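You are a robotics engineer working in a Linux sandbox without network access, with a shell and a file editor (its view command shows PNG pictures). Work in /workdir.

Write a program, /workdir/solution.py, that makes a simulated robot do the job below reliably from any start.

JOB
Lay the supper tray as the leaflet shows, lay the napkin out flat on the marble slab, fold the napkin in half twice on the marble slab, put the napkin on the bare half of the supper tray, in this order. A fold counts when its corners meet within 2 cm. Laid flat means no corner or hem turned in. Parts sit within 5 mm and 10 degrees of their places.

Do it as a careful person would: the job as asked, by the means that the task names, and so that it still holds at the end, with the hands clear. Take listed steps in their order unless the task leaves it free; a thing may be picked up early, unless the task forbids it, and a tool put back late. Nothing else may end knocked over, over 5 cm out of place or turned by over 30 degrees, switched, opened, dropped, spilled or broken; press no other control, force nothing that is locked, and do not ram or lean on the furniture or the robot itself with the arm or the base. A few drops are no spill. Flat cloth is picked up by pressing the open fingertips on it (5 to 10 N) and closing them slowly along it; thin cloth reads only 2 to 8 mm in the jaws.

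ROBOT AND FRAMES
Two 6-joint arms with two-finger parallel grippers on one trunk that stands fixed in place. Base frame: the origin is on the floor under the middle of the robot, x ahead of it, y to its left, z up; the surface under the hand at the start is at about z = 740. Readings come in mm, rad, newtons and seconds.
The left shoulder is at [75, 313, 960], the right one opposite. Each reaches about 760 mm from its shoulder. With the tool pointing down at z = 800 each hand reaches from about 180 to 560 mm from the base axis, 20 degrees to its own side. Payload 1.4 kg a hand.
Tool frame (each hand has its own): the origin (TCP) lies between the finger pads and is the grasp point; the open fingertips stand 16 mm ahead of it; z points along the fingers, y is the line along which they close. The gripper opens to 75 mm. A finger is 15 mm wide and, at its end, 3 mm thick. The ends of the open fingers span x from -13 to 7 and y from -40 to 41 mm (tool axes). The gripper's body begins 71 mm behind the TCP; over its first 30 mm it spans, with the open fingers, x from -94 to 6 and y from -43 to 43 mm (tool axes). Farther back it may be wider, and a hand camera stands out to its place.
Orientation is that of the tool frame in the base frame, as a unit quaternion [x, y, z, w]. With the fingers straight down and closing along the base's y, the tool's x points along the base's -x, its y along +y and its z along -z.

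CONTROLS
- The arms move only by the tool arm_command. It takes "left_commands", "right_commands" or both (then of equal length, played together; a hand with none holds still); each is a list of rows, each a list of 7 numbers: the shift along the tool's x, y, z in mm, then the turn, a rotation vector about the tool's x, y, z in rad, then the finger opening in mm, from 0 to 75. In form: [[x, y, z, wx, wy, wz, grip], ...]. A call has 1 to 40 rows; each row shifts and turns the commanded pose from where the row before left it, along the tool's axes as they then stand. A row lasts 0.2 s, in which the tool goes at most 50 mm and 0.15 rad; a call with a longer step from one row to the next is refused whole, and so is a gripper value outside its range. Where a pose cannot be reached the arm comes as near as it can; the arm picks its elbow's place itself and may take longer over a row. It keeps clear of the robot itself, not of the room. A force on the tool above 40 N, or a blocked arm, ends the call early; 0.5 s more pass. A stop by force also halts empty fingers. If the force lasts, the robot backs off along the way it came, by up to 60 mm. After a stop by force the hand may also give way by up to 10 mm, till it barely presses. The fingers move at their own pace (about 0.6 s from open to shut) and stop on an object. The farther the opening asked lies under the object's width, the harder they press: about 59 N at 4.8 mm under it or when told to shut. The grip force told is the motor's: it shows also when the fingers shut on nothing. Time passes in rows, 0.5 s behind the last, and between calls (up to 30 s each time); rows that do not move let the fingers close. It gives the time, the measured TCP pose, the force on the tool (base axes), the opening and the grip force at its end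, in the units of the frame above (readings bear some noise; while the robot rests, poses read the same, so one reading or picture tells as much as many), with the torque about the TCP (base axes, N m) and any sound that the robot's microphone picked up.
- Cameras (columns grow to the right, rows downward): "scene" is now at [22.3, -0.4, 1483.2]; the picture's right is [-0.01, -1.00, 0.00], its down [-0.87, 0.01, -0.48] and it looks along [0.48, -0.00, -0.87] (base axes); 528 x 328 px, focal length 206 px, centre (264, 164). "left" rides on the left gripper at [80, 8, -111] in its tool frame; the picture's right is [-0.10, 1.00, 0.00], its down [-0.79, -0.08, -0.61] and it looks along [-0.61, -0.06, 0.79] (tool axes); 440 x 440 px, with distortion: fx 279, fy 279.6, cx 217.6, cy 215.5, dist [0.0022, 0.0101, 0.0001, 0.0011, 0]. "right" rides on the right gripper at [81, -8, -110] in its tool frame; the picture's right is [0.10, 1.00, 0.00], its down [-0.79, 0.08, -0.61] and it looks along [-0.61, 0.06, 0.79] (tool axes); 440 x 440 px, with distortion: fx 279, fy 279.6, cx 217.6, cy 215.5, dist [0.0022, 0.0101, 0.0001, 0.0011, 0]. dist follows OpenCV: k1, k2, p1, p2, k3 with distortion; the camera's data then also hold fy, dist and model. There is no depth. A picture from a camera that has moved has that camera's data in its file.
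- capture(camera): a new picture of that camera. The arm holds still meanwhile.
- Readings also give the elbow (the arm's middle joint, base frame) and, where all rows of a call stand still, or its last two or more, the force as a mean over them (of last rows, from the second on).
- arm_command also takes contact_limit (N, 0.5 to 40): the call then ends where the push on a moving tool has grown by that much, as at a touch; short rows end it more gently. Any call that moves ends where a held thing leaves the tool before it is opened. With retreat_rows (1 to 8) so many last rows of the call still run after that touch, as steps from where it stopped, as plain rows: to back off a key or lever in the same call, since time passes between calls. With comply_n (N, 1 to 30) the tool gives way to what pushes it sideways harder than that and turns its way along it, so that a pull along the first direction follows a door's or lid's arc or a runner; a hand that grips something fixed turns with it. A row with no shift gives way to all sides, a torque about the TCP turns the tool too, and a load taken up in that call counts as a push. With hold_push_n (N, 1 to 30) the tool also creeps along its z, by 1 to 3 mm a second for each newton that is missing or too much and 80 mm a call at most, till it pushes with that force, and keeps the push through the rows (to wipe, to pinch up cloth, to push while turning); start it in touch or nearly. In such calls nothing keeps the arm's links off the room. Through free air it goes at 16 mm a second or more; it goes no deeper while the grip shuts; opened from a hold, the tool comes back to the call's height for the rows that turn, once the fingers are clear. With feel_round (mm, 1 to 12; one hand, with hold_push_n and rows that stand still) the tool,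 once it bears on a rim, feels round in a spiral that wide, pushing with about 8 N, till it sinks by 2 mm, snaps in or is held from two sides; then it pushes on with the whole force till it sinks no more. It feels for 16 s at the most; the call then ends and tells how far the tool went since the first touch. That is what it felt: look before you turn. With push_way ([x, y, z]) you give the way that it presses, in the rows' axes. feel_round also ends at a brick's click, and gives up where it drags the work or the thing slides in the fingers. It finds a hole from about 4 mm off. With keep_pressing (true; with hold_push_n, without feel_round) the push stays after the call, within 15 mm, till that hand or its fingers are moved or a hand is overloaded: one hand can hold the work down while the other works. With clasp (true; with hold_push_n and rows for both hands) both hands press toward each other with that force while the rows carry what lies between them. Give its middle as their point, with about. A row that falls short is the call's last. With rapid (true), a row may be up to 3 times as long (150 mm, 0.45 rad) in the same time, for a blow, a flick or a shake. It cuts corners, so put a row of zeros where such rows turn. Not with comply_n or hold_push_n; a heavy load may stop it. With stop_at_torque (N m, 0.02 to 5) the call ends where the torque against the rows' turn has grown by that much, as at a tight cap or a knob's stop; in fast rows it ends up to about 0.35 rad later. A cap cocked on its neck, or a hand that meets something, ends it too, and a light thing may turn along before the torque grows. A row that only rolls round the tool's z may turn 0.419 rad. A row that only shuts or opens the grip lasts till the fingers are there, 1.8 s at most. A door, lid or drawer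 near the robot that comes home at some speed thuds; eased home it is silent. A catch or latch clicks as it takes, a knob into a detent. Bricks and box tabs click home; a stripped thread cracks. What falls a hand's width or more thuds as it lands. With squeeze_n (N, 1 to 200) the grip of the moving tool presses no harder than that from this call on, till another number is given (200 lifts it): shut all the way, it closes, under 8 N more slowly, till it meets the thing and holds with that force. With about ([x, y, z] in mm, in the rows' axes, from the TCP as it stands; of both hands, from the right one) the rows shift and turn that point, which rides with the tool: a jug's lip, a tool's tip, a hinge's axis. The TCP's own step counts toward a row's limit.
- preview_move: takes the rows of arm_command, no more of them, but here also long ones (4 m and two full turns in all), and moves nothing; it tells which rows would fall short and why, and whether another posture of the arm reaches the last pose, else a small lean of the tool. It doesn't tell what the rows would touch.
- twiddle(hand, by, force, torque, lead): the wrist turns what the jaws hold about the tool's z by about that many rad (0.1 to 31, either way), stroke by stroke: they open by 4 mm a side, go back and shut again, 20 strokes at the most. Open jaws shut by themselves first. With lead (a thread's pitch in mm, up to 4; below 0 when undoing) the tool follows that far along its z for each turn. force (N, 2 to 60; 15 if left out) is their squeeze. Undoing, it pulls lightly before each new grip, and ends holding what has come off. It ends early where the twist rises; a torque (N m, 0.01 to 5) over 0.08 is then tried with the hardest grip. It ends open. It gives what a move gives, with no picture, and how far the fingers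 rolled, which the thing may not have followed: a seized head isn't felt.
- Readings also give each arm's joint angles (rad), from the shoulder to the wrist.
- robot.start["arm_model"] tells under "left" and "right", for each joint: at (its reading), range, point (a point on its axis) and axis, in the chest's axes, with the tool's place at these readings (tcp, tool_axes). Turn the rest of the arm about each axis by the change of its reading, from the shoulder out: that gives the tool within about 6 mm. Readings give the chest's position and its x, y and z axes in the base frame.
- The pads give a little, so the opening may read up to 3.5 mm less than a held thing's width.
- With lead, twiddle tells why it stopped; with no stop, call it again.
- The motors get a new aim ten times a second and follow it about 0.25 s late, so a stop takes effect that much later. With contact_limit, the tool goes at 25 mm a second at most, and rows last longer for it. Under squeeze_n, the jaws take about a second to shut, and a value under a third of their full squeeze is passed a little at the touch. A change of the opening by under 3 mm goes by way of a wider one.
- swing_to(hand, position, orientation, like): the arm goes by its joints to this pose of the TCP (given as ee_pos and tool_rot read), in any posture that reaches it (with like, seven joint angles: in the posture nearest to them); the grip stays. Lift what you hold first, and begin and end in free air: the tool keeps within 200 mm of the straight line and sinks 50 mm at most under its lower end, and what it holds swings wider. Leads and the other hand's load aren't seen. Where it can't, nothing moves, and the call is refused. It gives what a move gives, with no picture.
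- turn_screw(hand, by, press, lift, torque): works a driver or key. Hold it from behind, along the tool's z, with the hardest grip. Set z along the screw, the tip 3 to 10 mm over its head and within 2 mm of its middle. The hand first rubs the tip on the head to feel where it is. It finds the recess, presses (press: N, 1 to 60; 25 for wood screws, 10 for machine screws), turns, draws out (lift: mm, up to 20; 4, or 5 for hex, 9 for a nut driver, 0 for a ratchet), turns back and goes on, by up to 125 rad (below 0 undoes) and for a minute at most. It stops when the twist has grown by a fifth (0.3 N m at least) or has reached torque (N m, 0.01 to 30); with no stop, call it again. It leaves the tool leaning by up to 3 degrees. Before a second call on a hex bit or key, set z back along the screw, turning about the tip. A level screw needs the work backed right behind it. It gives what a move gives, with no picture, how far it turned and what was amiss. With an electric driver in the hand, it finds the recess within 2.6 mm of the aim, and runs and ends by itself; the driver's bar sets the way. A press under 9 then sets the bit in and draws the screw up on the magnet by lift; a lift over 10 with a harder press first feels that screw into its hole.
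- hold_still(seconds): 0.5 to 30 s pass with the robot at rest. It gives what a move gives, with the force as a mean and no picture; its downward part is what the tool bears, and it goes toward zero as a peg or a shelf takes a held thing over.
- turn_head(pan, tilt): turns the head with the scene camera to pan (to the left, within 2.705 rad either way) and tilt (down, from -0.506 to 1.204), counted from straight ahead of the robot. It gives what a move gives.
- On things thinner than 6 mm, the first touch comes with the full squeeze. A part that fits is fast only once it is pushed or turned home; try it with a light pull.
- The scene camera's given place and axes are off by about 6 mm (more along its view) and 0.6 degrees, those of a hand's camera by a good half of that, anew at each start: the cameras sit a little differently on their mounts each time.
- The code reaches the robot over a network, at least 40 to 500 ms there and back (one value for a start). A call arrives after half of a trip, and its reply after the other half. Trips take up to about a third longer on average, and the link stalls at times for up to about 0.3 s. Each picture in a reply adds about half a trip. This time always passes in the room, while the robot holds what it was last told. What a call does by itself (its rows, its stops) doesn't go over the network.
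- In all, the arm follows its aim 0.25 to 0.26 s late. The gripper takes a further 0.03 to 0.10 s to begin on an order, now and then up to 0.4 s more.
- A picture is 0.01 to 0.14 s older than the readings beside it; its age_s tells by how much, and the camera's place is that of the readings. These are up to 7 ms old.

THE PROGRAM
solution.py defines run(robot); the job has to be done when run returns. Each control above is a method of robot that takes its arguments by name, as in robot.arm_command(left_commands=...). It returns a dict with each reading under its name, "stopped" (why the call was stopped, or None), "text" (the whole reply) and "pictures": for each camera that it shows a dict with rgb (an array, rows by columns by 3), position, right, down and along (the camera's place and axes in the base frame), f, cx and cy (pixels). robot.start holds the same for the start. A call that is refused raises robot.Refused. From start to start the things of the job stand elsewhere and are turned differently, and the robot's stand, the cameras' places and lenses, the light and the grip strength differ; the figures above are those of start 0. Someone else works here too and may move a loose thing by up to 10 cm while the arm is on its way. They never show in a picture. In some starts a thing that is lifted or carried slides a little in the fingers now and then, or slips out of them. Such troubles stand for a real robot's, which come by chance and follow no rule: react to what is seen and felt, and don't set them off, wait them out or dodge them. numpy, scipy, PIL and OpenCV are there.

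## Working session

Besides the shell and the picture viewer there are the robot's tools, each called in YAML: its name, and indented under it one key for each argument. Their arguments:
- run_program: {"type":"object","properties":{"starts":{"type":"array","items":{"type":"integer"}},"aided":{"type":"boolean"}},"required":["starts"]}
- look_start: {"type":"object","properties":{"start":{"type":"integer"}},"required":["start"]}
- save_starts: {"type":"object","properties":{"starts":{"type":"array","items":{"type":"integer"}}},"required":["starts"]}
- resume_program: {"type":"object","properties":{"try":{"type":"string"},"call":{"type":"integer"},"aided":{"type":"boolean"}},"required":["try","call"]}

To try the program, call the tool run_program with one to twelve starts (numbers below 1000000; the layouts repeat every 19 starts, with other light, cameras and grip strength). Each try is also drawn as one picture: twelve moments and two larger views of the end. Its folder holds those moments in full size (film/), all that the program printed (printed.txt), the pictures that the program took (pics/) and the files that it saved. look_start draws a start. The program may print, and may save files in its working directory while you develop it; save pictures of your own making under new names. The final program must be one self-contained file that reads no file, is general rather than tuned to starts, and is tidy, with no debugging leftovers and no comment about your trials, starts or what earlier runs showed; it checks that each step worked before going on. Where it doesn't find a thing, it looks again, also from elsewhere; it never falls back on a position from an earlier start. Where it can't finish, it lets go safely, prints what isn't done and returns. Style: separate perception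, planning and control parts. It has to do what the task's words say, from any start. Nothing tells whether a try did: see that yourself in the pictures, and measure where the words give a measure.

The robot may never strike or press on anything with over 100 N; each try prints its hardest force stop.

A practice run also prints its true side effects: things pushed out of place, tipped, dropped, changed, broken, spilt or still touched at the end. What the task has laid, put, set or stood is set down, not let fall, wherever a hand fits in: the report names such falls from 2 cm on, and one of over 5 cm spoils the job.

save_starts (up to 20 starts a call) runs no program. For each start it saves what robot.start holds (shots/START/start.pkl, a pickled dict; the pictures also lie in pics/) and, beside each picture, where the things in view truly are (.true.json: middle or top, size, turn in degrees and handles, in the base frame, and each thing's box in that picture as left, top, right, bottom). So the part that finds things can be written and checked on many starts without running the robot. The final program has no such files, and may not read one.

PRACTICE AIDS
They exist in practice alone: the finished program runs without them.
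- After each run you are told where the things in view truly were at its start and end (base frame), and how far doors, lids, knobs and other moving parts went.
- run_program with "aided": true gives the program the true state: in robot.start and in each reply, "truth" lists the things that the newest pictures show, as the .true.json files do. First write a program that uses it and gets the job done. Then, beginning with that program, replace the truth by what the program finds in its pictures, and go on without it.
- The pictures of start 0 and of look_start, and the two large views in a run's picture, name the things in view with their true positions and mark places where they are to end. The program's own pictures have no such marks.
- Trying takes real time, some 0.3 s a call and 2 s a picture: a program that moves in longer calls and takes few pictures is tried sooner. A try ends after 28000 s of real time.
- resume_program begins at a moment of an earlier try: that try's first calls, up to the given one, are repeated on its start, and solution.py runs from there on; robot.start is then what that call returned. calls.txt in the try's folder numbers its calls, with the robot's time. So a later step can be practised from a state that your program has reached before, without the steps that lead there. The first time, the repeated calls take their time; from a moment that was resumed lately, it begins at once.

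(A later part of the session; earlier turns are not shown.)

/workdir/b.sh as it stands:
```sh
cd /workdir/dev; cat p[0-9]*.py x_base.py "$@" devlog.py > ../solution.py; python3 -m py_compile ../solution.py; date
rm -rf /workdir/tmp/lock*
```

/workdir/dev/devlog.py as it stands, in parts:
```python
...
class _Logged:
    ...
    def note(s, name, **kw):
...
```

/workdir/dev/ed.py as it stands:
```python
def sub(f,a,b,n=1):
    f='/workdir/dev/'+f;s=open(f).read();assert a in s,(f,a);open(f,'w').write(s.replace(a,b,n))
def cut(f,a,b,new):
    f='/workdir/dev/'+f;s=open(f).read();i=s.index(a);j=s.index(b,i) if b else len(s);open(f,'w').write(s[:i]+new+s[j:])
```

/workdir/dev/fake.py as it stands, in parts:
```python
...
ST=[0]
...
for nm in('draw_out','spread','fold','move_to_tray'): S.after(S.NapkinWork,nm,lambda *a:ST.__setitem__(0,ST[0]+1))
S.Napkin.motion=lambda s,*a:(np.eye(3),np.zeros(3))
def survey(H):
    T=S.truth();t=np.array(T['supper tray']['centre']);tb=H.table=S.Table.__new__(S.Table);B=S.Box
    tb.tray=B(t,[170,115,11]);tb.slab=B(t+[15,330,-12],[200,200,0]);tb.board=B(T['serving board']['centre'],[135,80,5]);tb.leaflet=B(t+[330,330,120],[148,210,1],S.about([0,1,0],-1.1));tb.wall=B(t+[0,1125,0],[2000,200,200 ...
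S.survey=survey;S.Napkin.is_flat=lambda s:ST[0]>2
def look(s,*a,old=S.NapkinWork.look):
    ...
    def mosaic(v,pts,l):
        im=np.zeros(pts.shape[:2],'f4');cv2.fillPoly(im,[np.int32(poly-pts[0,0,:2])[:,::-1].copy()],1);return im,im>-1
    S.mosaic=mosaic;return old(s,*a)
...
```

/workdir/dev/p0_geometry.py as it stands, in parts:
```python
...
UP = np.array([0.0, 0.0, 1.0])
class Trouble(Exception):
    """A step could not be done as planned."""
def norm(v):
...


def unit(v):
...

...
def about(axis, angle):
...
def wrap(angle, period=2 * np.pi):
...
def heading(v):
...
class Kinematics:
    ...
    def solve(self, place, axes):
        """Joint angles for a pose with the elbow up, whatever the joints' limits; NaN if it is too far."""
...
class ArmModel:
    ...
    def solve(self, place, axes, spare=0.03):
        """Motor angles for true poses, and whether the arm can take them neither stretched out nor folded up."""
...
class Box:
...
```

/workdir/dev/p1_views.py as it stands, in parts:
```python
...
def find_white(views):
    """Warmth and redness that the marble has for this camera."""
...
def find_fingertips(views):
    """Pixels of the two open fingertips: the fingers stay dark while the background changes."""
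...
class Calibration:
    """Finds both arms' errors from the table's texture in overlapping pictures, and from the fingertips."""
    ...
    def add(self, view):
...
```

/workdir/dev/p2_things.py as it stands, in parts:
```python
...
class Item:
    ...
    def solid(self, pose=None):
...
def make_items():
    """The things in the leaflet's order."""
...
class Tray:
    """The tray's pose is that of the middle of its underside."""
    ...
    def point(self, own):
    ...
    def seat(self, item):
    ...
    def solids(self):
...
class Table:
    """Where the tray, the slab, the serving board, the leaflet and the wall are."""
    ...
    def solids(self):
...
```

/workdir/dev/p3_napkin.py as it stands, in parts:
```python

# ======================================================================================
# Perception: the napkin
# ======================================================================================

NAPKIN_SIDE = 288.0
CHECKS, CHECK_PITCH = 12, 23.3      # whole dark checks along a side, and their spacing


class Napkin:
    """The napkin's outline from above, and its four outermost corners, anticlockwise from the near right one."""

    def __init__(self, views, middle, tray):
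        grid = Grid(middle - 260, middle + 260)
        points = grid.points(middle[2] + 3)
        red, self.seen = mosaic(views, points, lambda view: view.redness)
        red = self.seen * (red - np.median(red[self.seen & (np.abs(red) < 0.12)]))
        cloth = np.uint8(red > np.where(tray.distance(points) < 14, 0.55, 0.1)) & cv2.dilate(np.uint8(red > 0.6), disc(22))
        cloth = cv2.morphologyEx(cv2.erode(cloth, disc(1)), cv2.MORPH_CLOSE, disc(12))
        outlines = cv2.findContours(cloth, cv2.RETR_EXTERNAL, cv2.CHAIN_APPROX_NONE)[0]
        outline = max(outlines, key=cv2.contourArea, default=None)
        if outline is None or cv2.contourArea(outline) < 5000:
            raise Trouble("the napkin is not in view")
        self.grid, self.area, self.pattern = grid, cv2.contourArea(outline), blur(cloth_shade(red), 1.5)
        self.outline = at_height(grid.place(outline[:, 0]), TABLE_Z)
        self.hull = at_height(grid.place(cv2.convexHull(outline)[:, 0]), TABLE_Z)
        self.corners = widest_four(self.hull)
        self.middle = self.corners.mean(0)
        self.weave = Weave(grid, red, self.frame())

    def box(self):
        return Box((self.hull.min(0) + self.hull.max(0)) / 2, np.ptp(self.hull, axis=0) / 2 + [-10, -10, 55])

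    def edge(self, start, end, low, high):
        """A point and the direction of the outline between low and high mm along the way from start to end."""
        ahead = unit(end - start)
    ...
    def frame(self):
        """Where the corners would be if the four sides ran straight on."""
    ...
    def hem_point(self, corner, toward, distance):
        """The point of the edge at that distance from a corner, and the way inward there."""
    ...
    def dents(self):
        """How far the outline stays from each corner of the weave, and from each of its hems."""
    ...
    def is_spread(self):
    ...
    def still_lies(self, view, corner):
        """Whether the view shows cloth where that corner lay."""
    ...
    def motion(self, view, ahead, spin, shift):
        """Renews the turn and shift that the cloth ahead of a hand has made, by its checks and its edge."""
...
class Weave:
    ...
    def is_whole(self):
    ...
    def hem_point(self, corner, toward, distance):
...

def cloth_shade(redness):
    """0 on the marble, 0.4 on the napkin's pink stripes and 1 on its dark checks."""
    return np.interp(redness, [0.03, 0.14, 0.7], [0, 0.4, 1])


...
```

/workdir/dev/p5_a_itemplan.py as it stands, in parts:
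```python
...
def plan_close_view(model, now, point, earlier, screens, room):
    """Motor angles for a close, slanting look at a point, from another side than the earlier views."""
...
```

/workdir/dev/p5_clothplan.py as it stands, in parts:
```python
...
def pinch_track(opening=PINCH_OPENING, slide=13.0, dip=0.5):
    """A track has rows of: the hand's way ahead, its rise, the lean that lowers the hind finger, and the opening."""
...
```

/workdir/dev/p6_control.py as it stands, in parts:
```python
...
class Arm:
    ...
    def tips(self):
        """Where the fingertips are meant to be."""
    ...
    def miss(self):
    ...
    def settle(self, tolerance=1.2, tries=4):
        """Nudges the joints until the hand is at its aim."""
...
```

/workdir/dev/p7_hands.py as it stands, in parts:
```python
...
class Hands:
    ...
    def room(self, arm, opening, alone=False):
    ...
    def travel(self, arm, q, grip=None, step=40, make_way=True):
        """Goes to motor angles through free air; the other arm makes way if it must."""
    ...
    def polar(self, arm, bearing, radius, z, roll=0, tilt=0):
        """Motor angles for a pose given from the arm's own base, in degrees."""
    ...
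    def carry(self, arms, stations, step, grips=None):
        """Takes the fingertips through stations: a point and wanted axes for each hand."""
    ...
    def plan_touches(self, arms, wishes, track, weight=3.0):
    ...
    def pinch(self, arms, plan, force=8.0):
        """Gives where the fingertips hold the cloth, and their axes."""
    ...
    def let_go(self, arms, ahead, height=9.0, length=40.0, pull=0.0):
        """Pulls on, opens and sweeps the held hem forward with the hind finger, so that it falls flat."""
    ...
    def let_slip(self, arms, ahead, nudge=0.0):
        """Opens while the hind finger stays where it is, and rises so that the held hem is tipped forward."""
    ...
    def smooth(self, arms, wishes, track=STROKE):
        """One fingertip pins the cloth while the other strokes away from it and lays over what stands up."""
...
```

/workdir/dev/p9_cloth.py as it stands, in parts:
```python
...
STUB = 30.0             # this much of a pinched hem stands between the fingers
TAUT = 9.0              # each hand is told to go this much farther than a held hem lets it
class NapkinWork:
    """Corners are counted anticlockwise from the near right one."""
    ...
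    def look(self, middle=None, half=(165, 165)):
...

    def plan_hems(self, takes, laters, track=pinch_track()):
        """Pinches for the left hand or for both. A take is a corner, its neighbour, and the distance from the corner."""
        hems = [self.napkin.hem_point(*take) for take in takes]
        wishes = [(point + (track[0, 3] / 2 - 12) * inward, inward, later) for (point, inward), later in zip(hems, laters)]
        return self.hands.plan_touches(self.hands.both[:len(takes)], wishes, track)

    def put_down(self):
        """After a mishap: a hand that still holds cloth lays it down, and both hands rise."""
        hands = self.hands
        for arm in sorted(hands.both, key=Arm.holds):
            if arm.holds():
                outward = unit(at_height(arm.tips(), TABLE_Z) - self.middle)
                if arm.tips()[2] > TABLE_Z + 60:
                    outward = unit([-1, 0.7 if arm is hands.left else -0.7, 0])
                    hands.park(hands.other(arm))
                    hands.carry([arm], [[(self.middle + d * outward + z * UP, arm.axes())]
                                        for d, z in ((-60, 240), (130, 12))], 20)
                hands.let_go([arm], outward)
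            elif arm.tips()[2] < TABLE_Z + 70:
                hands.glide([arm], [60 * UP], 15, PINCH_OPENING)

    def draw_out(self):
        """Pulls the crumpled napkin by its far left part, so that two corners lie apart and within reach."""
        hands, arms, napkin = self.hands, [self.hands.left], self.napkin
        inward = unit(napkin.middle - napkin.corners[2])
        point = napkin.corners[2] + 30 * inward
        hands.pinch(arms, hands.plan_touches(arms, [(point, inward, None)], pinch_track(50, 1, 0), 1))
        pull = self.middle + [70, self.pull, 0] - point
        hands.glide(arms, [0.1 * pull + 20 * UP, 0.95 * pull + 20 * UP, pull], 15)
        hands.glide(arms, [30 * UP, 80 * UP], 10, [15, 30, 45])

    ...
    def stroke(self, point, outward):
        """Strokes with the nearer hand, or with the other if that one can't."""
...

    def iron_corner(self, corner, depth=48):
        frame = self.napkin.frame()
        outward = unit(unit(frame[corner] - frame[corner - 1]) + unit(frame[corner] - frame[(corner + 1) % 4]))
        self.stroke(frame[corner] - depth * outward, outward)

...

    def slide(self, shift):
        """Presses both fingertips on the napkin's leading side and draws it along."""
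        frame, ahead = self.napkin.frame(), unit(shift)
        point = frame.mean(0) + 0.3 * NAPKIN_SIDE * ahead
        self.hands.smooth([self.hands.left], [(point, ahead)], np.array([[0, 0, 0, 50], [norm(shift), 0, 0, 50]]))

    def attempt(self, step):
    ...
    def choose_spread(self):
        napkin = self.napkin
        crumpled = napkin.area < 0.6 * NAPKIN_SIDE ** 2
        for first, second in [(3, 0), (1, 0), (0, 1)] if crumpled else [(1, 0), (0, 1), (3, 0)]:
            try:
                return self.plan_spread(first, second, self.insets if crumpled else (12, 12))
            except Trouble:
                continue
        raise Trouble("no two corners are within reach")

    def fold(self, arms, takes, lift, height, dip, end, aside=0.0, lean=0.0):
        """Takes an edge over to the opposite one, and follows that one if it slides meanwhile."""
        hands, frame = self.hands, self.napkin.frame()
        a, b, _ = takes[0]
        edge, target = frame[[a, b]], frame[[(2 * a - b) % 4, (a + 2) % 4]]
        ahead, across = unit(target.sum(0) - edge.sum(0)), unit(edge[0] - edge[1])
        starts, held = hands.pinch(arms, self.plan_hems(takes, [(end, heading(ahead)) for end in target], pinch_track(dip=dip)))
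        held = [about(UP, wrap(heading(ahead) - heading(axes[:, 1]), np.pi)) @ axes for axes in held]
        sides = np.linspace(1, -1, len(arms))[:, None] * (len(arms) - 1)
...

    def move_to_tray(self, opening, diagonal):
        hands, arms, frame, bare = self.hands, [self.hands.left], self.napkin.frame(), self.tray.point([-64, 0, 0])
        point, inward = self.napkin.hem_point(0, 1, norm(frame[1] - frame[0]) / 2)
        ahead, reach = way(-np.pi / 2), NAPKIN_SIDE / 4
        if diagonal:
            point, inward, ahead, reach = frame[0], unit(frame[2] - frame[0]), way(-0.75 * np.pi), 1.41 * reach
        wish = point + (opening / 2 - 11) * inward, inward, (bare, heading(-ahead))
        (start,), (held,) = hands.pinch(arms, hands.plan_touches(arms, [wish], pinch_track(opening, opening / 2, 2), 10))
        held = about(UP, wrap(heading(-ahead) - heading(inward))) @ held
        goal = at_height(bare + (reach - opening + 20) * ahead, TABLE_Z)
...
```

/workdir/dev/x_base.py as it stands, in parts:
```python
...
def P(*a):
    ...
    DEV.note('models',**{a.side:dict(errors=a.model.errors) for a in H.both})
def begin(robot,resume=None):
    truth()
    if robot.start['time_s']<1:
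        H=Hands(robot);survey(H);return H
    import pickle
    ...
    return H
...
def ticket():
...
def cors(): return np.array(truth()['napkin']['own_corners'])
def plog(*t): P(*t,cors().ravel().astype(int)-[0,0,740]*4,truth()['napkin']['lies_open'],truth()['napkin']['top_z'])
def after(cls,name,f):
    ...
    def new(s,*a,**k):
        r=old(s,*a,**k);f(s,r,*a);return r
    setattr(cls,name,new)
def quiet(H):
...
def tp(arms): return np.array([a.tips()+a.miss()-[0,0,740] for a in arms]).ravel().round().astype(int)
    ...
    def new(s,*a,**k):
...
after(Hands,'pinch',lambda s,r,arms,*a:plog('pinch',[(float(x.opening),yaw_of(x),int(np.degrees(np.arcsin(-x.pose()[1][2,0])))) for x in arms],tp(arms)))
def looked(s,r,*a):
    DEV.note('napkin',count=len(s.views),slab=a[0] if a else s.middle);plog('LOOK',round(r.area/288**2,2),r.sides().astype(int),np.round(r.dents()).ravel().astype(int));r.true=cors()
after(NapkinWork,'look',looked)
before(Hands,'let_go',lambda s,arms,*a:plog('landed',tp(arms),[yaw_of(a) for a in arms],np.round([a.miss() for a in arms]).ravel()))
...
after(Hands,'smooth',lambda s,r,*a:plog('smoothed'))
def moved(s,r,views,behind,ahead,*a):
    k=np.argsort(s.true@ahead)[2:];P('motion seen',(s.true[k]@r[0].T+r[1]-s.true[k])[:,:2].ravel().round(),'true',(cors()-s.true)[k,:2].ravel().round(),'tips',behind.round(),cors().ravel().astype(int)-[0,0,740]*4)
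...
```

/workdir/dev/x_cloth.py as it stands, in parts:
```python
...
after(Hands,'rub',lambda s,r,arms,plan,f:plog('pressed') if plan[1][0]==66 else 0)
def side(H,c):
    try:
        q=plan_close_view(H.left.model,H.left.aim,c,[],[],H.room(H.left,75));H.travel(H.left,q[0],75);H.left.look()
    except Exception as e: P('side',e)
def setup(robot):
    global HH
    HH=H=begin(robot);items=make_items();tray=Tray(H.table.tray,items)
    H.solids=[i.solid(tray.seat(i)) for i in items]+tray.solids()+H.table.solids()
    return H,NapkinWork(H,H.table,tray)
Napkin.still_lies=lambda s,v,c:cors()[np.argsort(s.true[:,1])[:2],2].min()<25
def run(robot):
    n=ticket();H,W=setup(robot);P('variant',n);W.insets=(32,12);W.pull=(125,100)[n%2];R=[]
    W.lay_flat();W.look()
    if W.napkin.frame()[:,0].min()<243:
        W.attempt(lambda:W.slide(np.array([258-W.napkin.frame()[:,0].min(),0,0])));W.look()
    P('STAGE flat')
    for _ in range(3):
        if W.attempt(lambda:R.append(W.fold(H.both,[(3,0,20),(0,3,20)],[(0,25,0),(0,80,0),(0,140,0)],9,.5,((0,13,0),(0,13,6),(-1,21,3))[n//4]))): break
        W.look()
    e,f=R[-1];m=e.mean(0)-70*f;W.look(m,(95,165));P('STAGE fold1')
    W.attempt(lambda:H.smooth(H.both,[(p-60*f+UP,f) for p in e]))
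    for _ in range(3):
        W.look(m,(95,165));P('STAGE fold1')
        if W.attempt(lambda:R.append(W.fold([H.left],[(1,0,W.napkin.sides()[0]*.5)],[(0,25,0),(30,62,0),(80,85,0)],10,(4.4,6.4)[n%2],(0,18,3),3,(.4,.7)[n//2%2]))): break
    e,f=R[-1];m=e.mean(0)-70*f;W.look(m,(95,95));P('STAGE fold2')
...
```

```bash
cd /workdir/dev; cat > /tmp/e.py <<'EOF'
from ed import *
f='p9_cloth.py'
cut(f,'    def plan_hems','    def put_down','''    def plan_hems(self, takes, laters, track=pinch_track(), bite=28.0):
        """Pinches for the left hand or for both. A take is a corner, its neighbour, and the distance from the corner."""
        hems = [self.napkin.hem_point(*take) for take in takes]
        wishes = [(point + (bite - track[0, 3] / 2) * inward, inward, later) for (point, inward), later in zip(hems, laters)]
        return self.hands.plan_touches(self.hands.both[:len(takes)], wishes, track)

''')
sub(f,'[70, self.pull, 0]','[70, 112, 0]')
sub(f,'self.insets if crumpled','(32, 12) if crumpled')
cut(f,'    def iron_corner','    def slide','''    def iron_corner(self, corner, dent):
        (point, first), (_, second) = [self.napkin.hem_point(corner, (corner + side) % 4, 0) for side in (1, -1)]
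        inward = unit(first + second)
        self.stroke(point + max(48, 1.6 * dent + 12) * inward, -inward)

    def iron_corners(self):
        for corner, dent in enumerate(self.napkin.dents()[0]):
            if dent > 12:
                self.iron_corner(corner, dent)

    def lay_flat(self):
        steps = []
        for _ in range(14):
            napkin = self.look()
            right, far, left, near = napkin.sides() / NAPKIN_SIDE
            if self.turned and napkin.is_spread() and steps[-2:] != [self.iron_corners] * 2:
                if napkin.dents()[0].max() < (20 if steps[-1] == self.iron_corners else 12):
                    return
                steps.append(self.iron_corners)
            elif not steps or napkin.area < 0.3 * NAPKIN_SIDE ** 2:
                steps.append(self.draw_out)
            elif min(far, near) > 0.92 and 0.76 < min(right, left) < 0.93 and steps[-2:] != [self.turn_hem_out] * 2:
                steps.append(self.turn_hem_out)
            else:
                steps.append(self.spread)
            P("STEP", steps[-1].__name__)  #D
            self.attempt(steps[-1])
        raise Trouble("the napkin doesn't lie flat")

''')
cut(f,'    def fold(','    def move_to_tray','''    def fold(self, arms, takes, lift, dip, bite, stubs, aside, drag, lean, end):
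        """Takes an edge over to the opposite one, and follows that one if it slides meanwhile."""
        hands, napkin = self.hands, self.napkin
        goals, inwards = np.swapaxes([napkin.hem_point((2 * a - b) % 4, (a + 2) % 4, distance) for a, b, distance in takes], 0, 1)
        ahead = -unit(inwards.sum(0))
        across, sides = np.cross(UP, ahead), np.linspace(1, -1, len(arms))[:, None] * (len(arms) - 1)
        starts, held = hands.pinch(arms, self.plan_hems(takes, [(goal, heading(ahead)) for goal in goals], pinch_track(dip=dip), bite))
        held = [about(UP, wrap(heading(ahead) - heading(axes[:, 1]), np.pi)) @ axes for axes in held]
        motions = [(np.eye(3), -drag * ahead)] * len(arms)

        def go(ends, forward, *path, step=10):
            hands.carry(arms, [[(end + d * forward + z * UP, about(np.cross(UP, forward), share * lean) @ axes)
                                for end, axes in zip(ends, held)] for d, z, share in path], step)

        def watch():
            views = [arm.look() for arm in arms]
            motions[:] = agreeing([napkin.motion(view, ahead, *motion) for view, motion in zip(views, motions)], goals, across)
            watched(napkin, motions, goals, arms)  #D
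            return views

        def landing():
            ends = np.array([spin @ goal + shift for goal, (spin, shift) in zip(goals, motions)])
            leftward = unit(ends[0] - ends[-1] + motions[0][0] @ across)
            forward = np.cross(leftward, UP)
            return ends.mean(0) + (sides * half + aside) * leftward - np.outer(stubs, forward), forward

        go(starts + TAUT * sides * across, ahead, *lift)
        views = watch()
        if len(arms) == 1 and napkin.still_lies(views[0], takes[0][0]):
            go(starts, ahead, (30, 50, 0), (0, 11, 0))
            hands.let_go(arms, -ahead, 10)
            raise Trouble("a layer of the napkin stayed behind")
        half = norm(arms[0].tips() + arms[0].miss() - arms[-1].tips() - arms[-1].miss()) / 2 + 2
        free = NAPKIN_SIDE / 2 - STUB
        go(*landing(), (4 - free, free - 6, 0.1), (-0.55 * free, 0.78 * free, 0.4), (-0.27 * free, 0.43 * free, 0.8))
        watch()
        ends, forward = landing()
        go(ends, forward, (-10, end[0] + 10, 1), (-3, end[0], 1), (0, end[0], 1), step=5)
        for arm in arms:
            arm.settle(1.5, 3)
        watch()  #D
        hands.let_slip(arms, forward, end[1])
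        return ends + np.outer(stubs, forward), forward

    def fold_away(self):
        """The first fold: both hands take the near hem to the far one."""
        hands, near = self.hands, self.napkin.frame()[:, 0].min()
        if near < 243:
            self.slide(np.array([258 - near, 0, 0]))
            self.look()
        hems, forward = self.fold(hands.both, [(3, 0, 16), (0, 3, 12)], [(0, 25, 0), (0, 80, 0), (0, 140, 0)],
                                  0.5, self.V['bite1'], (29, 33), 6, 62, 0, (16, 3))
        self.folded = hems.mean(0) - 70 * forward
        self.look(self.folded, (95, 165)); P('STAGE fold1')  #D
        hands.smooth(hands.both, [(hem - 60 * forward + UP, forward) for hem in hems])

    def fold_leftward(self):
        """The second fold: the left hand takes both layers of the right edge to the left one."""
        (hem,), forward = self.fold([self.hands.left], [(1, 0, 72)], [(0, 25, 0), (30, 62, 0), (80, 85, 0)],
                                    self.V['dip2'], self.V['bite2'], (27,), 0, 0, 0.5, (18, 3))
        self.folded = hem - 70 * forward

''')
sub('p3_napkin.py','def cloth_shade','''def agreeing(motions, points, across):
    """Motions seen at several points; one that is a whole check off to the side is brought in line with the smaller."""
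    drifts = np.array([(spin @ point + shift - point) @ across for point, (spin, shift) in zip(points, motions)])
    least = drifts[np.abs(drifts).argmin()]
    return [(spin, shift + (abs(drift - least) > 11) * (least - drift) * across) for drift, (spin, shift) in zip(drifts, motions)]


def cloth_shade''')
open('/workdir/dev/p9z_job.py','w').write('''

# ======================================================================================
# The job as a whole
# ======================================================================================

# The first pictures: the hand's bearing, reach, height, roll, tilt and opening.
SURVEY = {"right": [(45, 300, 985, 0, 0, 75), (30, 400, 930, 60, 0, 75), (60, 380, 985, -20, 15, 0), (75, 380, 960, -70, 0, 75),
                    (55, 330, 930, 20, -8, 0), (15, 280, 985, 40, 0, 75), (0, 260, 985, 0, 0, 75)],
          "left": [(70, 250, 985, 0, 0, 0), (52, 370, 985, -10, 12, 0), (40, 390, 950, -75, 0, 75), (30, 250, 985, 0, 0, 0),
                   (15, 380, 985, 0, 15, 0), (-5, 400, 930, 70, 0, 75), (-25, 250, 985, 0, 0, 0), (-45, 400, 950, 50, 0, 75),
                   (-25, 340, 890, 0, -15, 75), (10, 330, 990, -60, 0, 75)]}


def survey(hands):
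    """Looks over the table with both hands and calibrates the arms by these pictures."""
    calibration, views = Calibration([arm.model for arm in hands.both]), []
    hands.travel(hands.left, hands.polar(hands.left, *SURVEY["left"][0][:5]), 0)
    for arm in (hands.right, hands.left):
        own = []
        for *pose, opening in SURVEY[arm.side]:
            hands.travel(arm, hands.polar(arm, *pose), opening)
            own.append(arm.look())
            calibration.add(own[-1])
        calibration.tips[arm.side] = find_fingertips([view for view in own if view.opening > 70])
        arm.model.white = find_white(own)
        views += own
    calibration.solve()
    table = Table(views)
    calibration.decks = [table.board, Box(table.tray.middle - 7 * UP, [160, 105, 4], table.tray.axes)]
    calibration.solve((2, 1.2, 0.8, 0.6, 0.6, 0.6))
    DEV.note('models', **{a.side: dict(errors=a.model.errors) for a in hands.both})  #D
    return Table(views), views
''')
f='x_base.py'
cut(f,'SURVEY=','def P(','')
cut(f,'def survey','def begin','')
sub(f,'survey(H);return H','H.table,H.views=survey(H);return H')
cut(f,'def looked','after(NapkinWork','''def looked(s,r,*a):
    DEV.note('napkin',count=len(s.views),slab=a[0] if a else s.middle);plog('LOOK',round(r.area/288**2,2),r.sides().astype(int),r.weave.count,np.round(r.dents()).ravel().astype(int) if r.weave.is_whole() else '');r.true=cors()
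''')
cut(f,'def moved','NM=','''def watched(N,motions,goals,arms):
    o=[]
    for g,(R,t) in zip(goals,motions):
        k=norm(N.true-g).argmin();o+=list((R@N.true[k]+t-cors()[k])[:2])
    plog('watch',np.round(o).astype(int),tp(arms))
''')
open('/workdir/dev/x_cloth.py','w').write('''
def side(H,c):
    try:
        q=plan_close_view(H.left.model,H.left.aim,c,[],[],H.room(H.left,75));H.travel(H.left,q[0],75);H.left.look()
    except Exception as e: P('side',e)
def setup(robot):
    H=begin(robot);items=make_items();tray=Tray(H.table.tray,items)
    H.solids=[i.solid(tray.seat(i)) for i in items]+tray.solids()+H.table.solids()
    return H,NapkinWork(H,H.table,tray)
def run(robot):
    n=ticket();H,W=setup(robot);P('variant',n);W.V=dict(bite1=(26,31)[n%2],dip2=(.5,2)[n//2%2],bite2=(32,36,40)[n//4%3])
    W.lay_flat();P('STAGE flat')
    for _ in range(3):
        if W.attempt(W.fold_away): break
        W.look()
    for _ in range(3):
        W.look(W.folded,(95,165));P('STAGE fold1')
        if W.attempt(W.fold_leftward): break
    m=W.folded;W.look(m,(95,95));P('STAGE fold2')
    p,i=W.napkin.hem_point(2,3,25);o=unit(-i+.6*np.cross(UP,i));W.stroke(p-52*o/(o@-i)+2*UP,o)
    W.look(m,(95,95));P('STAGE ironed')
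    W.attempt(lambda:W.move_to_tray(48,1))
    W.look(W.tray.point([-64,0,8]),(95,95));P('STAGE tray');side(H,cors().mean(0));quiet(H)
''')
f='fake.py'
cut(f,'S.Napkin.motion=','def survey','S.Napkin.motion=lambda s,v,a,R,t:(R,t)\n')
sub(f,'S.survey=survey;S.Napkin.is_flat=lambda s:ST[0]>2','    return tb,[]\nS.survey=survey')
sub(f,'return im,im>-1','u=(pts[...,:2]-m+h)/23.3;return np.float32(im*(.17+.7*(np.sin(np.pi*u)**2).prod(-1))),im>-1')
EOF
python3 /tmp/e.py 2>&1 || PYTHONPATH=. python3 /tmp/e.py; cd ..; sh b.sh x_cloth.py; time python3 dev/fake.py 2 8; cut -c1-150 tmp/out.txt | grep -E "LOOK|STEP"
```

```text
Traceback (most recent call last):
  File "/tmp/e.py", line 1, in <module>
    from ed import *
ModuleNotFoundError: No module named 'ed'
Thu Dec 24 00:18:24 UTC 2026
real time 14 cpu 15
2 ['13 [(-39, 0', '28 [(88, -4), (98, 35', '60 [(0, 15), (52, 15', '88 [(90, 0), (90, 5', '130 [(0, 0', '161 [(-45, 0'] 

real time 15 cpu 30
8 ['13 [(-39, 0', '28 [(88, -14), (120, 10', '60 [(-22, 20), (-22, -9', '88 [(-89, 0), (89, 10', '130 [(0, 0', '161 [(-45, 0'] 

7 LOOK 0.32 [191  97 213 190] 1  [353 191   1 363  66   1 297  11   1 220 159   1] 1 800.0
7 STEP new
19 LOOK 0.43 [216 139 208 250] 9  [353 191   1 363  66   1 297  11   1 220 159   1] 1 800.0
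19 STEP new
51 LOOK 0.87 [286 252 286 252] 132  [353 191   1 363  66   1 297  11   1 220 159   1] 1 800.0
51 STEP new
79 LOOK 0.99 [286 286 286 286] 144 [2 4 5 4 1 4 4 1] [353 191   1 363  66   1 297  11   1 220 159   1] 1 800.0
110 LOOK 0.49 [142 286 142 286] 72  [353 191   1 363  66   1 297  11   1 220 159   1] 1 800.0
124 LOOK 0.49 [142 286 142 286] 72  [353 191   1 363  66   1 297  11   1 220 159   1] 1 800.0
145 LOOK 0.24 [142 142 142 142] 36  [353 191   1 363  66   1 297  11   1 220 159   1] 1 800.0
155 LOOK 0.24 [142 142 142 142] 36  [353 191   1 363  66   1 297  11   1 220 159   1] 1 800.0
174 LOOK 0.17 [123 123 123 123] 36  [353 191   1 363  66   1 297  11   1 220 159   1] 1 800.0
real	0m30.190s
user	0m28.714s
sys	0m1.591s
```

```bash
cd /workdir/dev; python3 - <<'EOF'
from ed import *
sub('p9_cloth.py','pinch_track(dip=dip), bite))','pinch_track(bite + 12, bite / 2 - 1, dip), bite))')
sub('x_base.py',"    setattr(cls,name,new)","    new.__name__=name;setattr(cls,name,new)",2)
EOF
cd ..; sh b.sh x_cloth.py
```

```text
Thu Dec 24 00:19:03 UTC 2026
```

run_program:
  starts: [116,117,121,122,124,128,135,136,140,141,143,147]
  aided: true

```text
start 116: the program did not end by itself; ended at 269 s after 119 calls; force stops 0; side effects: supper napkin is still touched; picture: runs/036_start116/film.png
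truly, at the start (base frame, mm): pudding cup middle [499.0, 589.0, 767.0], turned 72.0 degrees; cream bottle middle [296.0, 707.0, 790.0], turned -2.0 degrees; cinnamon shaker middle [398.0, 713.0, 769.0], turned -132.0 degrees; pudding spoon middle [219.0, 666.0, 765.0], turned -108.0 degrees; napkin middle [332.0, 313.0, 758.0], its own corners [[353.0, 391.0, 741.0], [363.0, 266.0, 741.0], [296.0, 211.0, 741.0], [219.0, 359.0, 741.0]], 32% lying open; bare half of the supper tray top [286.0, 0.0, 748.0], turned -90.0 degrees; supper tray middle [350.0, 0.0, 752.0], turned -90.0 degrees; serving board middle [309.0, 633.0, 750.0], turned -108.0 degrees
truly, at the end (base frame, mm): pudding cup middle [499.0, 589.0, 767.0], turned 72.0 degrees; cream bottle middle [296.0, 707.0, 790.0], turned -2.0 degrees; pudding spoon middle [219.0, 666.0, 765.0], turned -108.0 degrees; napkin middle [351.0, 291.0, 786.0], its own corners [[467.0, 432.0, 750.0], [265.0, 435.0, 893.0], [282.0, 150.0, 877.0], [477.0, 159.0, 757.0]], 68% lying open; marble slab top [365.0, 330.0, 740.0], turned -90.0 degrees; bare half of the supper tray top [286.0, 0.0, 748.0], turned -90.0 degrees; supper tray middle [350.0, 0.0, 752.0], turned -90.0 degrees; serving board middle [309.0, 633.0, 750.0], turned -108.0 degrees; supper tray leaflet middle [723.0, 220.0, 873.0], turned -80.0 degrees
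truly, parts that move: left lid clip turns from 0 (shut) to 70 (open) degrees: 70 at the start, 70 to 70 on the way, 70 at the end

start 117: the program ran to its end; ended at 520 s after 238 calls; force stops 0; side effects: none; picture: runs/036_start117/film.png
truly, at the start (base frame, mm): pudding cup middle [571.0, 608.0, 767.0], turned 56.0 degrees; cream bottle middle [408.0, 746.0, 759.0], turned -171.0 degrees; cinnamon shaker middle [336.0, 726.0, 755.0], turned 12.0 degrees; pudding spoon middle [304.0, 595.0, 765.0], turned -79.0 degrees; napkin middle [382.0, 313.0, 758.0], its own corners [[403.0, 391.0, 741.0], [413.0, 266.0, 741.0], [346.0, 211.0, 741.0], [269.0, 359.0, 741.0]], 32% lying open; marble slab top [415.0, 330.0, 740.0], turned -90.0 degrees; bare half of the supper tray top [336.0, 0.0, 748.0], turned -90.0 degrees; supper tray middle [400.0, 0.0, 752.0], turned -90.0 degrees; serving board middle [398.0, 609.0, 750.0], turned -79.0 degrees
truly, at the end (base frame, mm): pudding cup middle [571.0, 608.0, 767.0], turned 56.0 degrees; cream bottle middle [408.0, 746.0, 759.0], turned -171.0 degrees; cinnamon shaker middle [336.0, 726.0, 755.0], turned 12.0 degrees; pudding spoon middle [304.0, 595.0, 765.0], turned -79.0 degrees; napkin middle [337.0, -14.0, 752.0], its own corners [[402.0, 41.0, 749.0], [397.0, 47.0, 749.0], [412.0, 65.0, 759.0], [357.0, -16.0, 760.0]], 27% lying open; marble slab top [415.0, 330.0, 740.0], turned -90.0 degrees; bare half of the supper tray top [336.0, 0.0, 748.0], turned -90.0 degrees
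truly, parts that move: left lid clip turns from 0 (shut) to 70 (open) degrees: 70 at the start, 70 to 70 on the way, 70 at the end; right lid clip turns from 0 (shut) to 70 (open) degrees: 70 at the start, 70 to 70 on the way, 70 at the end
real time 874 cpu 28

start 121: the program ran to its end; ended at 463 s after 213 calls; force stops 0; side effects: none; picture: runs/036_start121/film.png
truly, at the start (base frame, mm): pudding cup middle [439.0, 497.0, 777.0], turned -133.0 degrees; cream bottle middle [298.0, 679.0, 780.0], turned -99.0 degrees; cinnamon shaker middle [463.0, 595.0, 779.0], turned 175.0 degrees; pudding spoon middle [234.0, 567.0, 765.0], turned -93.0 degrees; napkin middle [332.0, 263.0, 758.0], its own corners [[353.0, 341.0, 741.0], [363.0, 216.0, 741.0], [297.0, 161.0, 741.0], [220.0, 309.0, 741.0]], 32% lying open; marble slab top [365.0, 280.0, 740.0], turned -90.0 degrees; bare half of the supper tray top [286.0, -50.0, 748.0], turned -90.0 degrees; supper tray middle [350.0, -50.0, 752.0], turned -90.0 degrees; serving board middle [329.0, 559.0, 750.0], turned -93.0 degrees
truly, at the end (base frame, mm): pudding cup middle [515.0, 509.0, 768.0], turned -89.0 degrees; cream bottle middle [298.0, 679.0, 780.0], turned -99.0 degrees; cinnamon shaker middle [463.0, 596.0, 779.0], turned 175.0 degrees; napkin middle [285.0, -67.0, 752.0], its own corners [[367.0, -16.0, 749.0], [365.0, -12.0, 749.0], [350.0, 8.0, 749.0], [353.0, 0.0, 752.0]], 26% lying open; bare half of the supper tray top [286.0, -50.0, 748.0], turned -90.0 degrees
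truly, parts that move: left lid clip turns from 0 (shut) to 70 (open) degrees: 70 at the start, 70 to 70 on the way, 70 at the end; little cooker dial turns from 0 (shut) to 180 (open) degrees: 0 at the start, 0 to 0 on the way, 0 at the end; right lid clip turns from 0 (shut) to 70 (open) degrees: 70 at the start, 70 to 70 on the way, 70 at the end
real time 751 cpu 27

start 122: the program ran to its end; ended at 580 s after 222 calls; force stops 0; side effects: none; picture: runs/036_start122/film.png
truly, at the start (base frame, mm): pudding cup middle [359.0, 544.0, 767.0], turned 29.0 degrees; cream bottle middle [171.0, 486.0, 780.0], turned -167.0 degrees; cinnamon shaker middle [448.0, 400.0, 779.0], turned -92.0 degrees; pudding spoon middle [258.0, 385.0, 765.0], turned -85.0 degrees; napkin middle [332.0, 113.0, 758.0], its own corners [[353.0, 191.0, 741.0], [363.0, 66.0, 741.0], [297.0, 11.0, 741.0], [220.0, 159.0, 741.0]], 32% lying open; marble slab top [365.0, 130.0, 740.0], turned -90.0 degrees; bare half of the supper tray top [286.0, -200.0, 748.0], turned -90.0 degrees; supper tray middle [350.0, -200.0, 752.0], turned -90.0 degrees; serving board middle [352.0, 391.0, 750.0], turned -85.0 degrees
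truly, at the end (base frame, mm): cinnamon shaker middle [448.0, 400.0, 779.0], turned -92.0 degrees; pudding spoon middle [264.0, 388.0, 765.0], turned -99.0 degrees; napkin middle [268.0, -219.0, 752.0], its own corners [[340.0, -156.0, 749.0], [310.0, -162.0, 749.0], [342.0, -141.0, 749.0], [336.0, -160.0, 751.0]], 26% lying open; marble slab top [365.0, 130.0, 740.0], turned -90.0 degrees; bare half of the supper tray top [286.0, -200.0, 748.0], turned -90.0 degrees
truly, parts that move: left lid clip turns from 0 (shut) to 70 (open) degrees: 70 at the start, 70 to 70 on the way, 70 at the end
real time 906 cpu 27

start 124: the program ran to its end; ended at 615 s after 220 calls; force stops 0; side effects: none; picture: runs/036_start124/film.png
truly, at the start (base frame, mm): pudding cup middle [522.0, 490.0, 767.0], turned -138.0 degrees; cream bottle middle [343.0, 545.0, 790.0], turned 62.0 degrees; cinnamon shaker middle [371.0, 628.0, 769.0], turned -80.0 degrees; pudding spoon middle [264.0, 494.0, 765.0], turned -99.0 degrees; napkin middle [332.0, 213.0, 758.0], its own corners [[353.0, 291.0, 741.0], [363.0, 166.0, 741.0], [297.0, 111.0, 741.0], [219.0, 259.0, 741.0]], 32% lying open; marble slab top [365.0, 230.0, 740.0], turned -90.0 degrees; bare half of the supper tray top [286.0, -100.0, 748.0], turned -90.0 degrees; supper tray middle [350.0, -100.0, 752.0], turned -90.0 degrees; serving board middle [357.0, 476.0, 750.0], turned -99.0 degrees
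truly, at the end (base frame, mm): cream bottle middle [343.0, 550.0, 790.0], turned 64.0 degrees; cinnamon shaker middle [371.0, 628.0, 769.0], turned -80.0 degrees; pudding spoon middle [266.0, 496.0, 765.0], turned -97.0 degrees; napkin middle [263.0, -114.0, 752.0], its own corners [[332.0, -42.0, 749.0], [309.0, -39.0, 750.0], [334.0, -39.0, 749.0], [336.0, -43.0, 749.0]], 26% lying open; marble slab top [365.0, 230.0, 740.0], turned -90.0 degrees; bare half of the supper tray top [286.0, -100.0, 748.0], turned -90.0 degrees
truly, parts that move: left lid clip turns from 0 (shut) to 70 (open) degrees: 70 at the start, 70 to 70 on the way, 70 at the end
real time 961 cpu 27

start 128: the program ran to its end; ended at 495 s after 209 calls; force stops 0; side effects: none; picture: runs/036_start128/film.png
truly, at the start (base frame, mm): pudding cup middle [367.0, 590.0, 777.0], turned -175.0 degrees; cream bottle middle [495.0, 648.0, 759.0], turned 96.0 degrees; cinnamon shaker middle [503.0, 511.0, 769.0], turned -60.0 degrees; pudding spoon middle [217.0, 576.0, 765.0], turned -83.0 degrees; napkin middle [332.0, 263.0, 758.0], its own corners [[353.0, 341.0, 741.0], [363.0, 216.0, 741.0], [297.0, 161.0, 741.0], [220.0, 309.0, 741.0]], 32% lying open; marble slab top [365.0, 280.0, 740.0], turned -90.0 degrees; bare half of the supper tray top [286.0, -50.0, 748.0], turned -90.0 degrees; serving board middle [311.0, 584.0, 750.0], turned -83.0 degrees; supper tray middle [350.0, -50.0, 752.0], turned -90.0 degrees
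truly, at the end (base frame, mm): pudding cup middle [367.0, 590.0, 777.0], turned -175.0 degrees; cream bottle middle [495.0, 648.0, 759.0], turned 96.0 degrees; cinnamon shaker middle [503.0, 511.0, 769.0], turned -60.0 degrees; pudding spoon middle [217.0, 576.0, 765.0], turned -83.0 degrees; napkin middle [266.0, -45.0, 752.0], its own corners [[327.0, 36.0, 751.0], [311.0, 32.0, 750.0], [299.0, 56.0, 756.0], [317.0, 34.0, 751.0]], 28% lying open; marble slab top [365.0, 280.0, 740.0], turned -90.0 degrees; bare half of the supper tray top [286.0, -50.0, 748.0], turned -90.0 degrees
truly, parts that move: left lid clip turns from 0 (shut) to 70 (open) degrees: 70 at the start, 70 to 70 on the way, 70 at the end
real time 844 cpu 26

start 135: the program ran to its end; ended at 541 s after 231 calls; force stops 0; side effects: none; picture: runs/036_start135/film.png
truly, at the start (base frame, mm): pudding cup middle [500.0, 589.0, 767.0], turned 71.0 degrees; cream bottle middle [296.0, 707.0, 790.0], turned -2.0 degrees; cinnamon shaker middle [398.0, 712.0, 769.0], turned -132.0 degrees; pudding spoon middle [220.0, 666.0, 765.0], turned -108.0 degrees; napkin middle [332.0, 313.0, 758.0], its own corners [[353.0, 391.0, 741.0], [363.0, 266.0, 741.0], [297.0, 211.0, 741.0], [220.0, 359.0, 741.0]], 32% lying open; marble slab top [365.0, 330.0, 740.0], turned -90.0 degrees; bare half of the supper tray top [286.0, 0.0, 748.0], turned -90.0 degrees; supper tray middle [350.0, 0.0, 752.0], turned -90.0 degrees; serving board middle [309.0, 633.0, 750.0], turned -108.0 degrees
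truly, at the end (base frame, mm): pudding cup middle [500.0, 589.0, 767.0], turned 71.0 degrees; cream bottle middle [296.0, 707.0, 790.0], turned -2.0 degrees; cinnamon shaker middle [398.0, 712.0, 769.0], turned -132.0 degrees; pudding spoon middle [220.0, 666.0, 765.0], turned -108.0 degrees; napkin middle [284.0, -16.0, 752.0], its own corners [[351.0, 54.0, 749.0], [349.0, 55.0, 749.0], [359.0, 52.0, 750.0], [305.0, -17.0, 765.0]], 25% lying open; marble slab top [365.0, 330.0, 740.0], turned -90.0 degrees; bare half of the supper tray top [286.0, 0.0, 748.0], turned -90.0 degrees
truly, parts that move: left lid clip turns from 0 (shut) to 70 (open) degrees: 70 at the start, 70 to 70 on the way, 70 at the end
real time 882 cpu 27

start 136: the program ran to its end; ended at 445 s after 195 calls; force stops 0; side effects: none; picture: runs/036_start136/film.png
truly, at the start (base frame, mm): pudding cup middle [571.0, 608.0, 767.0], turned 56.0 degrees; cream bottle middle [408.0, 746.0, 759.0], turned -171.0 degrees; cinnamon shaker middle [336.0, 726.0, 755.0], turned 12.0 degrees; pudding spoon middle [304.0, 595.0, 765.0], turned -79.0 degrees; napkin middle [382.0, 313.0, 758.0], its own corners [[403.0, 391.0, 741.0], [413.0, 266.0, 741.0], [346.0, 211.0, 741.0], [269.0, 359.0, 741.0]], 32% lying open; bare half of the supper tray top [336.0, 0.0, 748.0], turned -90.0 degrees; supper tray middle [400.0, 0.0, 752.0], turned -90.0 degrees; serving board middle [398.0, 609.0, 750.0], turned -79.0 degrees
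truly, at the end (base frame, mm): pudding cup middle [571.0, 608.0, 767.0], turned 56.0 degrees; cream bottle middle [408.0, 746.0, 759.0], turned -171.0 degrees; cinnamon shaker middle [336.0, 726.0, 755.0], turned 12.0 degrees; pudding spoon middle [304.0, 595.0, 765.0], turned -79.0 degrees; napkin middle [337.0, -9.0, 752.0], its own corners [[411.0, 52.0, 749.0], [410.0, 55.0, 750.0], [399.0, 66.0, 758.0], [400.0, 64.0, 761.0]], 25% lying open; marble slab top [415.0, 330.0, 740.0], turned -90.0 degrees; bare half of the supper tray top [336.0, 0.0, 748.0], turned -90.0 degrees
truly, parts that move: left lid clip turns from 0 (shut) to 70 (open) degrees: 70 at the start, 70 to 70 on the way, 70 at the end; right lid clip turns from 0 (shut) to 70 (open) degrees: 70 at the start, 70 to 70 on the way, 70 at the end
real time 712 cpu 27

start 140: the program ran to its end; ended at 483 s after 211 calls; force stops 0; side effects: none; picture: runs/036_start140/film.png
truly, at the start (base frame, mm): pudding cup middle [439.0, 497.0, 777.0], turned -133.0 degrees; cream bottle middle [298.0, 679.0, 780.0], turned -99.0 degrees; cinnamon shaker middle [463.0, 595.0, 779.0], turned 175.0 degrees; pudding spoon middle [234.0, 567.0, 765.0], turned -93.0 degrees; napkin middle [332.0, 263.0, 758.0], its own corners [[353.0, 341.0, 741.0], [363.0, 216.0, 741.0], [297.0, 161.0, 741.0], [220.0, 309.0, 741.0]], 32% lying open; marble slab top [365.0, 280.0, 740.0], turned -90.0 degrees; bare half of the supper tray top [286.0, -50.0, 748.0], turned -90.0 degrees; serving board middle [329.0, 559.0, 750.0], turned -93.0 degrees; supper tray middle [350.0, -50.0, 752.0], turned -90.0 degrees
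truly, at the end (base frame, mm): pudding cup middle [439.0, 497.0, 777.0], turned -133.0 degrees; cinnamon shaker middle [463.0, 595.0, 779.0], turned 175.0 degrees; napkin middle [450.0, 366.0, 752.0], its own corners [[514.0, 380.0, 742.0], [488.0, 385.0, 742.0], [478.0, 280.0, 741.0], [346.0, 418.0, 745.0]], 26% lying open; marble slab top [365.0, 280.0, 740.0], turned -90.0 degrees; supper tray leaflet middle [689.0, 327.0, 873.0], turned -75.0 degrees; daisy pitcher middle [425.0, -448.0, 800.0], turned -90.0 degrees; left lid clip middle [385.0, -560.0, 833.0], turned to 70.0 degrees (shut 0.0, open 70.0); coaster middle [275.0, -445.0, 743.0], turned -90.0 degrees; serving board middle [329.0, 559.0, 750.0], turned -93.0 degrees; little crock middle [385.0, -670.0, 811.0], turned -90.0 degrees; little cooker dial middle [283.0, -670.0, 777.0], turned to 0.0 degrees (shut 0.0, open 180.0); little slow cooker middle [357.0, -670.0, 788.0], turned -90.0 degrees; supper tray middle [350.0, -50.0, 752.0], turned -90.0 degrees
truly, parts that move: left lid clip turns from 0 (shut) to 70 (open) degrees: 70 at the start, 70 to 70 on the way, 70 at the end; little cooker dial turns from 0 (shut) to 180 (open) degrees: 0 at the start, 0 to 0 on the way, 0 at the end
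CRASH Trouble("the napkin doesn't lie flat")
real time 876 cpu 23

start 141: the program ran to its end; ended at 484 s after 216 calls; force stops 0; side effects: none; picture: runs/036_start141/film.png
truly, at the start (base frame, mm): pudding cup middle [359.0, 544.0, 767.0], turned 29.0 degrees; cinnamon shaker middle [448.0, 400.0, 779.0], turned -92.0 degrees; pudding spoon middle [258.0, 385.0, 765.0], turned -85.0 degrees; napkin middle [332.0, 113.0, 758.0], its own corners [[353.0, 191.0, 741.0], [363.0, 66.0, 741.0], [297.0, 11.0, 741.0], [220.0, 159.0, 741.0]], 32% lying open; marble slab top [365.0, 130.0, 740.0], turned -90.0 degrees; bare half of the supper tray top [286.0, -200.0, 748.0], turned -90.0 degrees; serving board middle [352.0, 391.0, 750.0], turned -85.0 degrees; supper tray middle [350.0, -200.0, 752.0], turned -90.0 degrees
truly, at the end (base frame, mm): pudding cup middle [359.0, 544.0, 767.0], turned 29.0 degrees; cream bottle middle [171.0, 486.0, 780.0], turned -167.0 degrees; cinnamon shaker middle [448.0, 400.0, 779.0], turned -92.0 degrees; pudding spoon middle [258.0, 385.0, 765.0], turned -85.0 degrees; napkin middle [290.0, -219.0, 753.0], its own corners [[368.0, -162.0, 749.0], [354.0, -158.0, 750.0], [359.0, -144.0, 749.0], [370.0, -159.0, 749.0]], 26% lying open; marble slab top [365.0, 130.0, 740.0], turned -90.0 degrees; bare half of the supper tray top [286.0, -200.0, 748.0], turned -90.0 degrees
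truly, parts that move: left lid clip turns from 0 (shut) to 70 (open) degrees: 70 at the start, 70 to 70 on the way, 70 at the end
real time 776 cpu 27

start 143: the program ran to its end; ended at 536 s after 217 calls; force stops 0; side effects: none; picture: runs/036_start143/film.png
truly, at the start (base frame, mm): pudding cup middle [522.0, 490.0, 767.0], turned -138.0 degrees; cream bottle middle [343.0, 545.0, 790.0], turned 62.0 degrees; cinnamon shaker middle [371.0, 628.0, 769.0], turned -80.0 degrees; pudding spoon middle [264.0, 494.0, 765.0], turned -99.0 degrees; napkin middle [332.0, 213.0, 758.0], its own corners [[353.0, 291.0, 741.0], [363.0, 166.0, 741.0], [297.0, 111.0, 741.0], [219.0, 259.0, 741.0]], 32% lying open; marble slab top [365.0, 230.0, 740.0], turned -90.0 degrees; bare half of the supper tray top [286.0, -100.0, 748.0], turned -90.0 degrees; supper tray middle [350.0, -100.0, 752.0], turned -90.0 degrees; serving board middle [357.0, 476.0, 750.0], turned -99.0 degrees
truly, at the end (base frame, mm): pudding cup middle [522.0, 490.0, 767.0], turned -138.0 degrees; cream bottle middle [343.0, 545.0, 790.0], turned 62.0 degrees; cinnamon shaker middle [371.0, 628.0, 769.0], turned -80.0 degrees; pudding spoon middle [264.0, 494.0, 765.0], turned -99.0 degrees; napkin middle [279.0, -116.0, 752.0], its own corners [[349.0, -46.0, 749.0], [342.0, -44.0, 750.0], [353.0, -50.0, 750.0], [354.0, -49.0, 750.0]], 25% lying open; marble slab top [365.0, 230.0, 740.0], turned -90.0 degrees; bare half of the supper tray top [286.0, -100.0, 748.0], turned -90.0 degrees
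truly, parts that move: left lid clip turns from 0 (shut) to 70 (open) degrees: 70 at the start, 70 to 70 on the way, 70 at the end; little cooker dial turns from 0 (shut) to 180 (open) degrees: 0 at the start, 0 to 0 on the way, 0 at the end
real time 831 cpu 28

start 147: the program ran to its end; ended at 755 s after 270 calls; force stops 0; side effects: none; picture: runs/036_start147/film.png
truly, at the start (base frame, mm): pudding cup middle [367.0, 590.0, 777.0], turned -175.0 degrees; cream bottle middle [495.0, 648.0, 759.0], turned 96.0 degrees; cinnamon shaker middle [503.0, 511.0, 769.0], turned -60.0 degrees; pudding spoon middle [216.0, 576.0, 765.0], turned -83.0 degrees; napkin middle [332.0, 263.0, 758.0], its own corners [[353.0, 341.0, 741.0], [363.0, 216.0, 741.0], [296.0, 161.0, 741.0], [219.0, 309.0, 741.0]], 32% lying open; marble slab top [365.0, 280.0, 740.0], turned -90.0 degrees; bare half of the supper tray top [286.0, -50.0, 748.0], turned -90.0 degrees; serving board middle [311.0, 584.0, 750.0], turned -83.0 degrees; supper tray middle [350.0, -50.0, 752.0], turned -90.0 degrees
truly, at the end (base frame, mm): pudding cup middle [367.0, 590.0, 777.0], turned -175.0 degrees; cream bottle middle [495.0, 648.0, 759.0], turned 96.0 degrees; cinnamon shaker middle [503.0, 511.0, 769.0], turned -60.0 degrees; pudding spoon middle [216.0, 576.0, 765.0], turned -83.0 degrees; napkin middle [271.0, -41.0, 752.0], its own corners [[340.0, 40.0, 751.0], [317.0, 40.0, 750.0], [327.0, 32.0, 758.0], [332.0, 27.0, 763.0]], 27% lying open; marble slab top [365.0, 280.0, 740.0], turned -90.0 degrees
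truly, parts that move: left lid clip turns from 0 (shut) to 70 (open) degrees: 70 at the start, 70 to 70 on the way, 70 at the end
real time 1007 cpu 31
```

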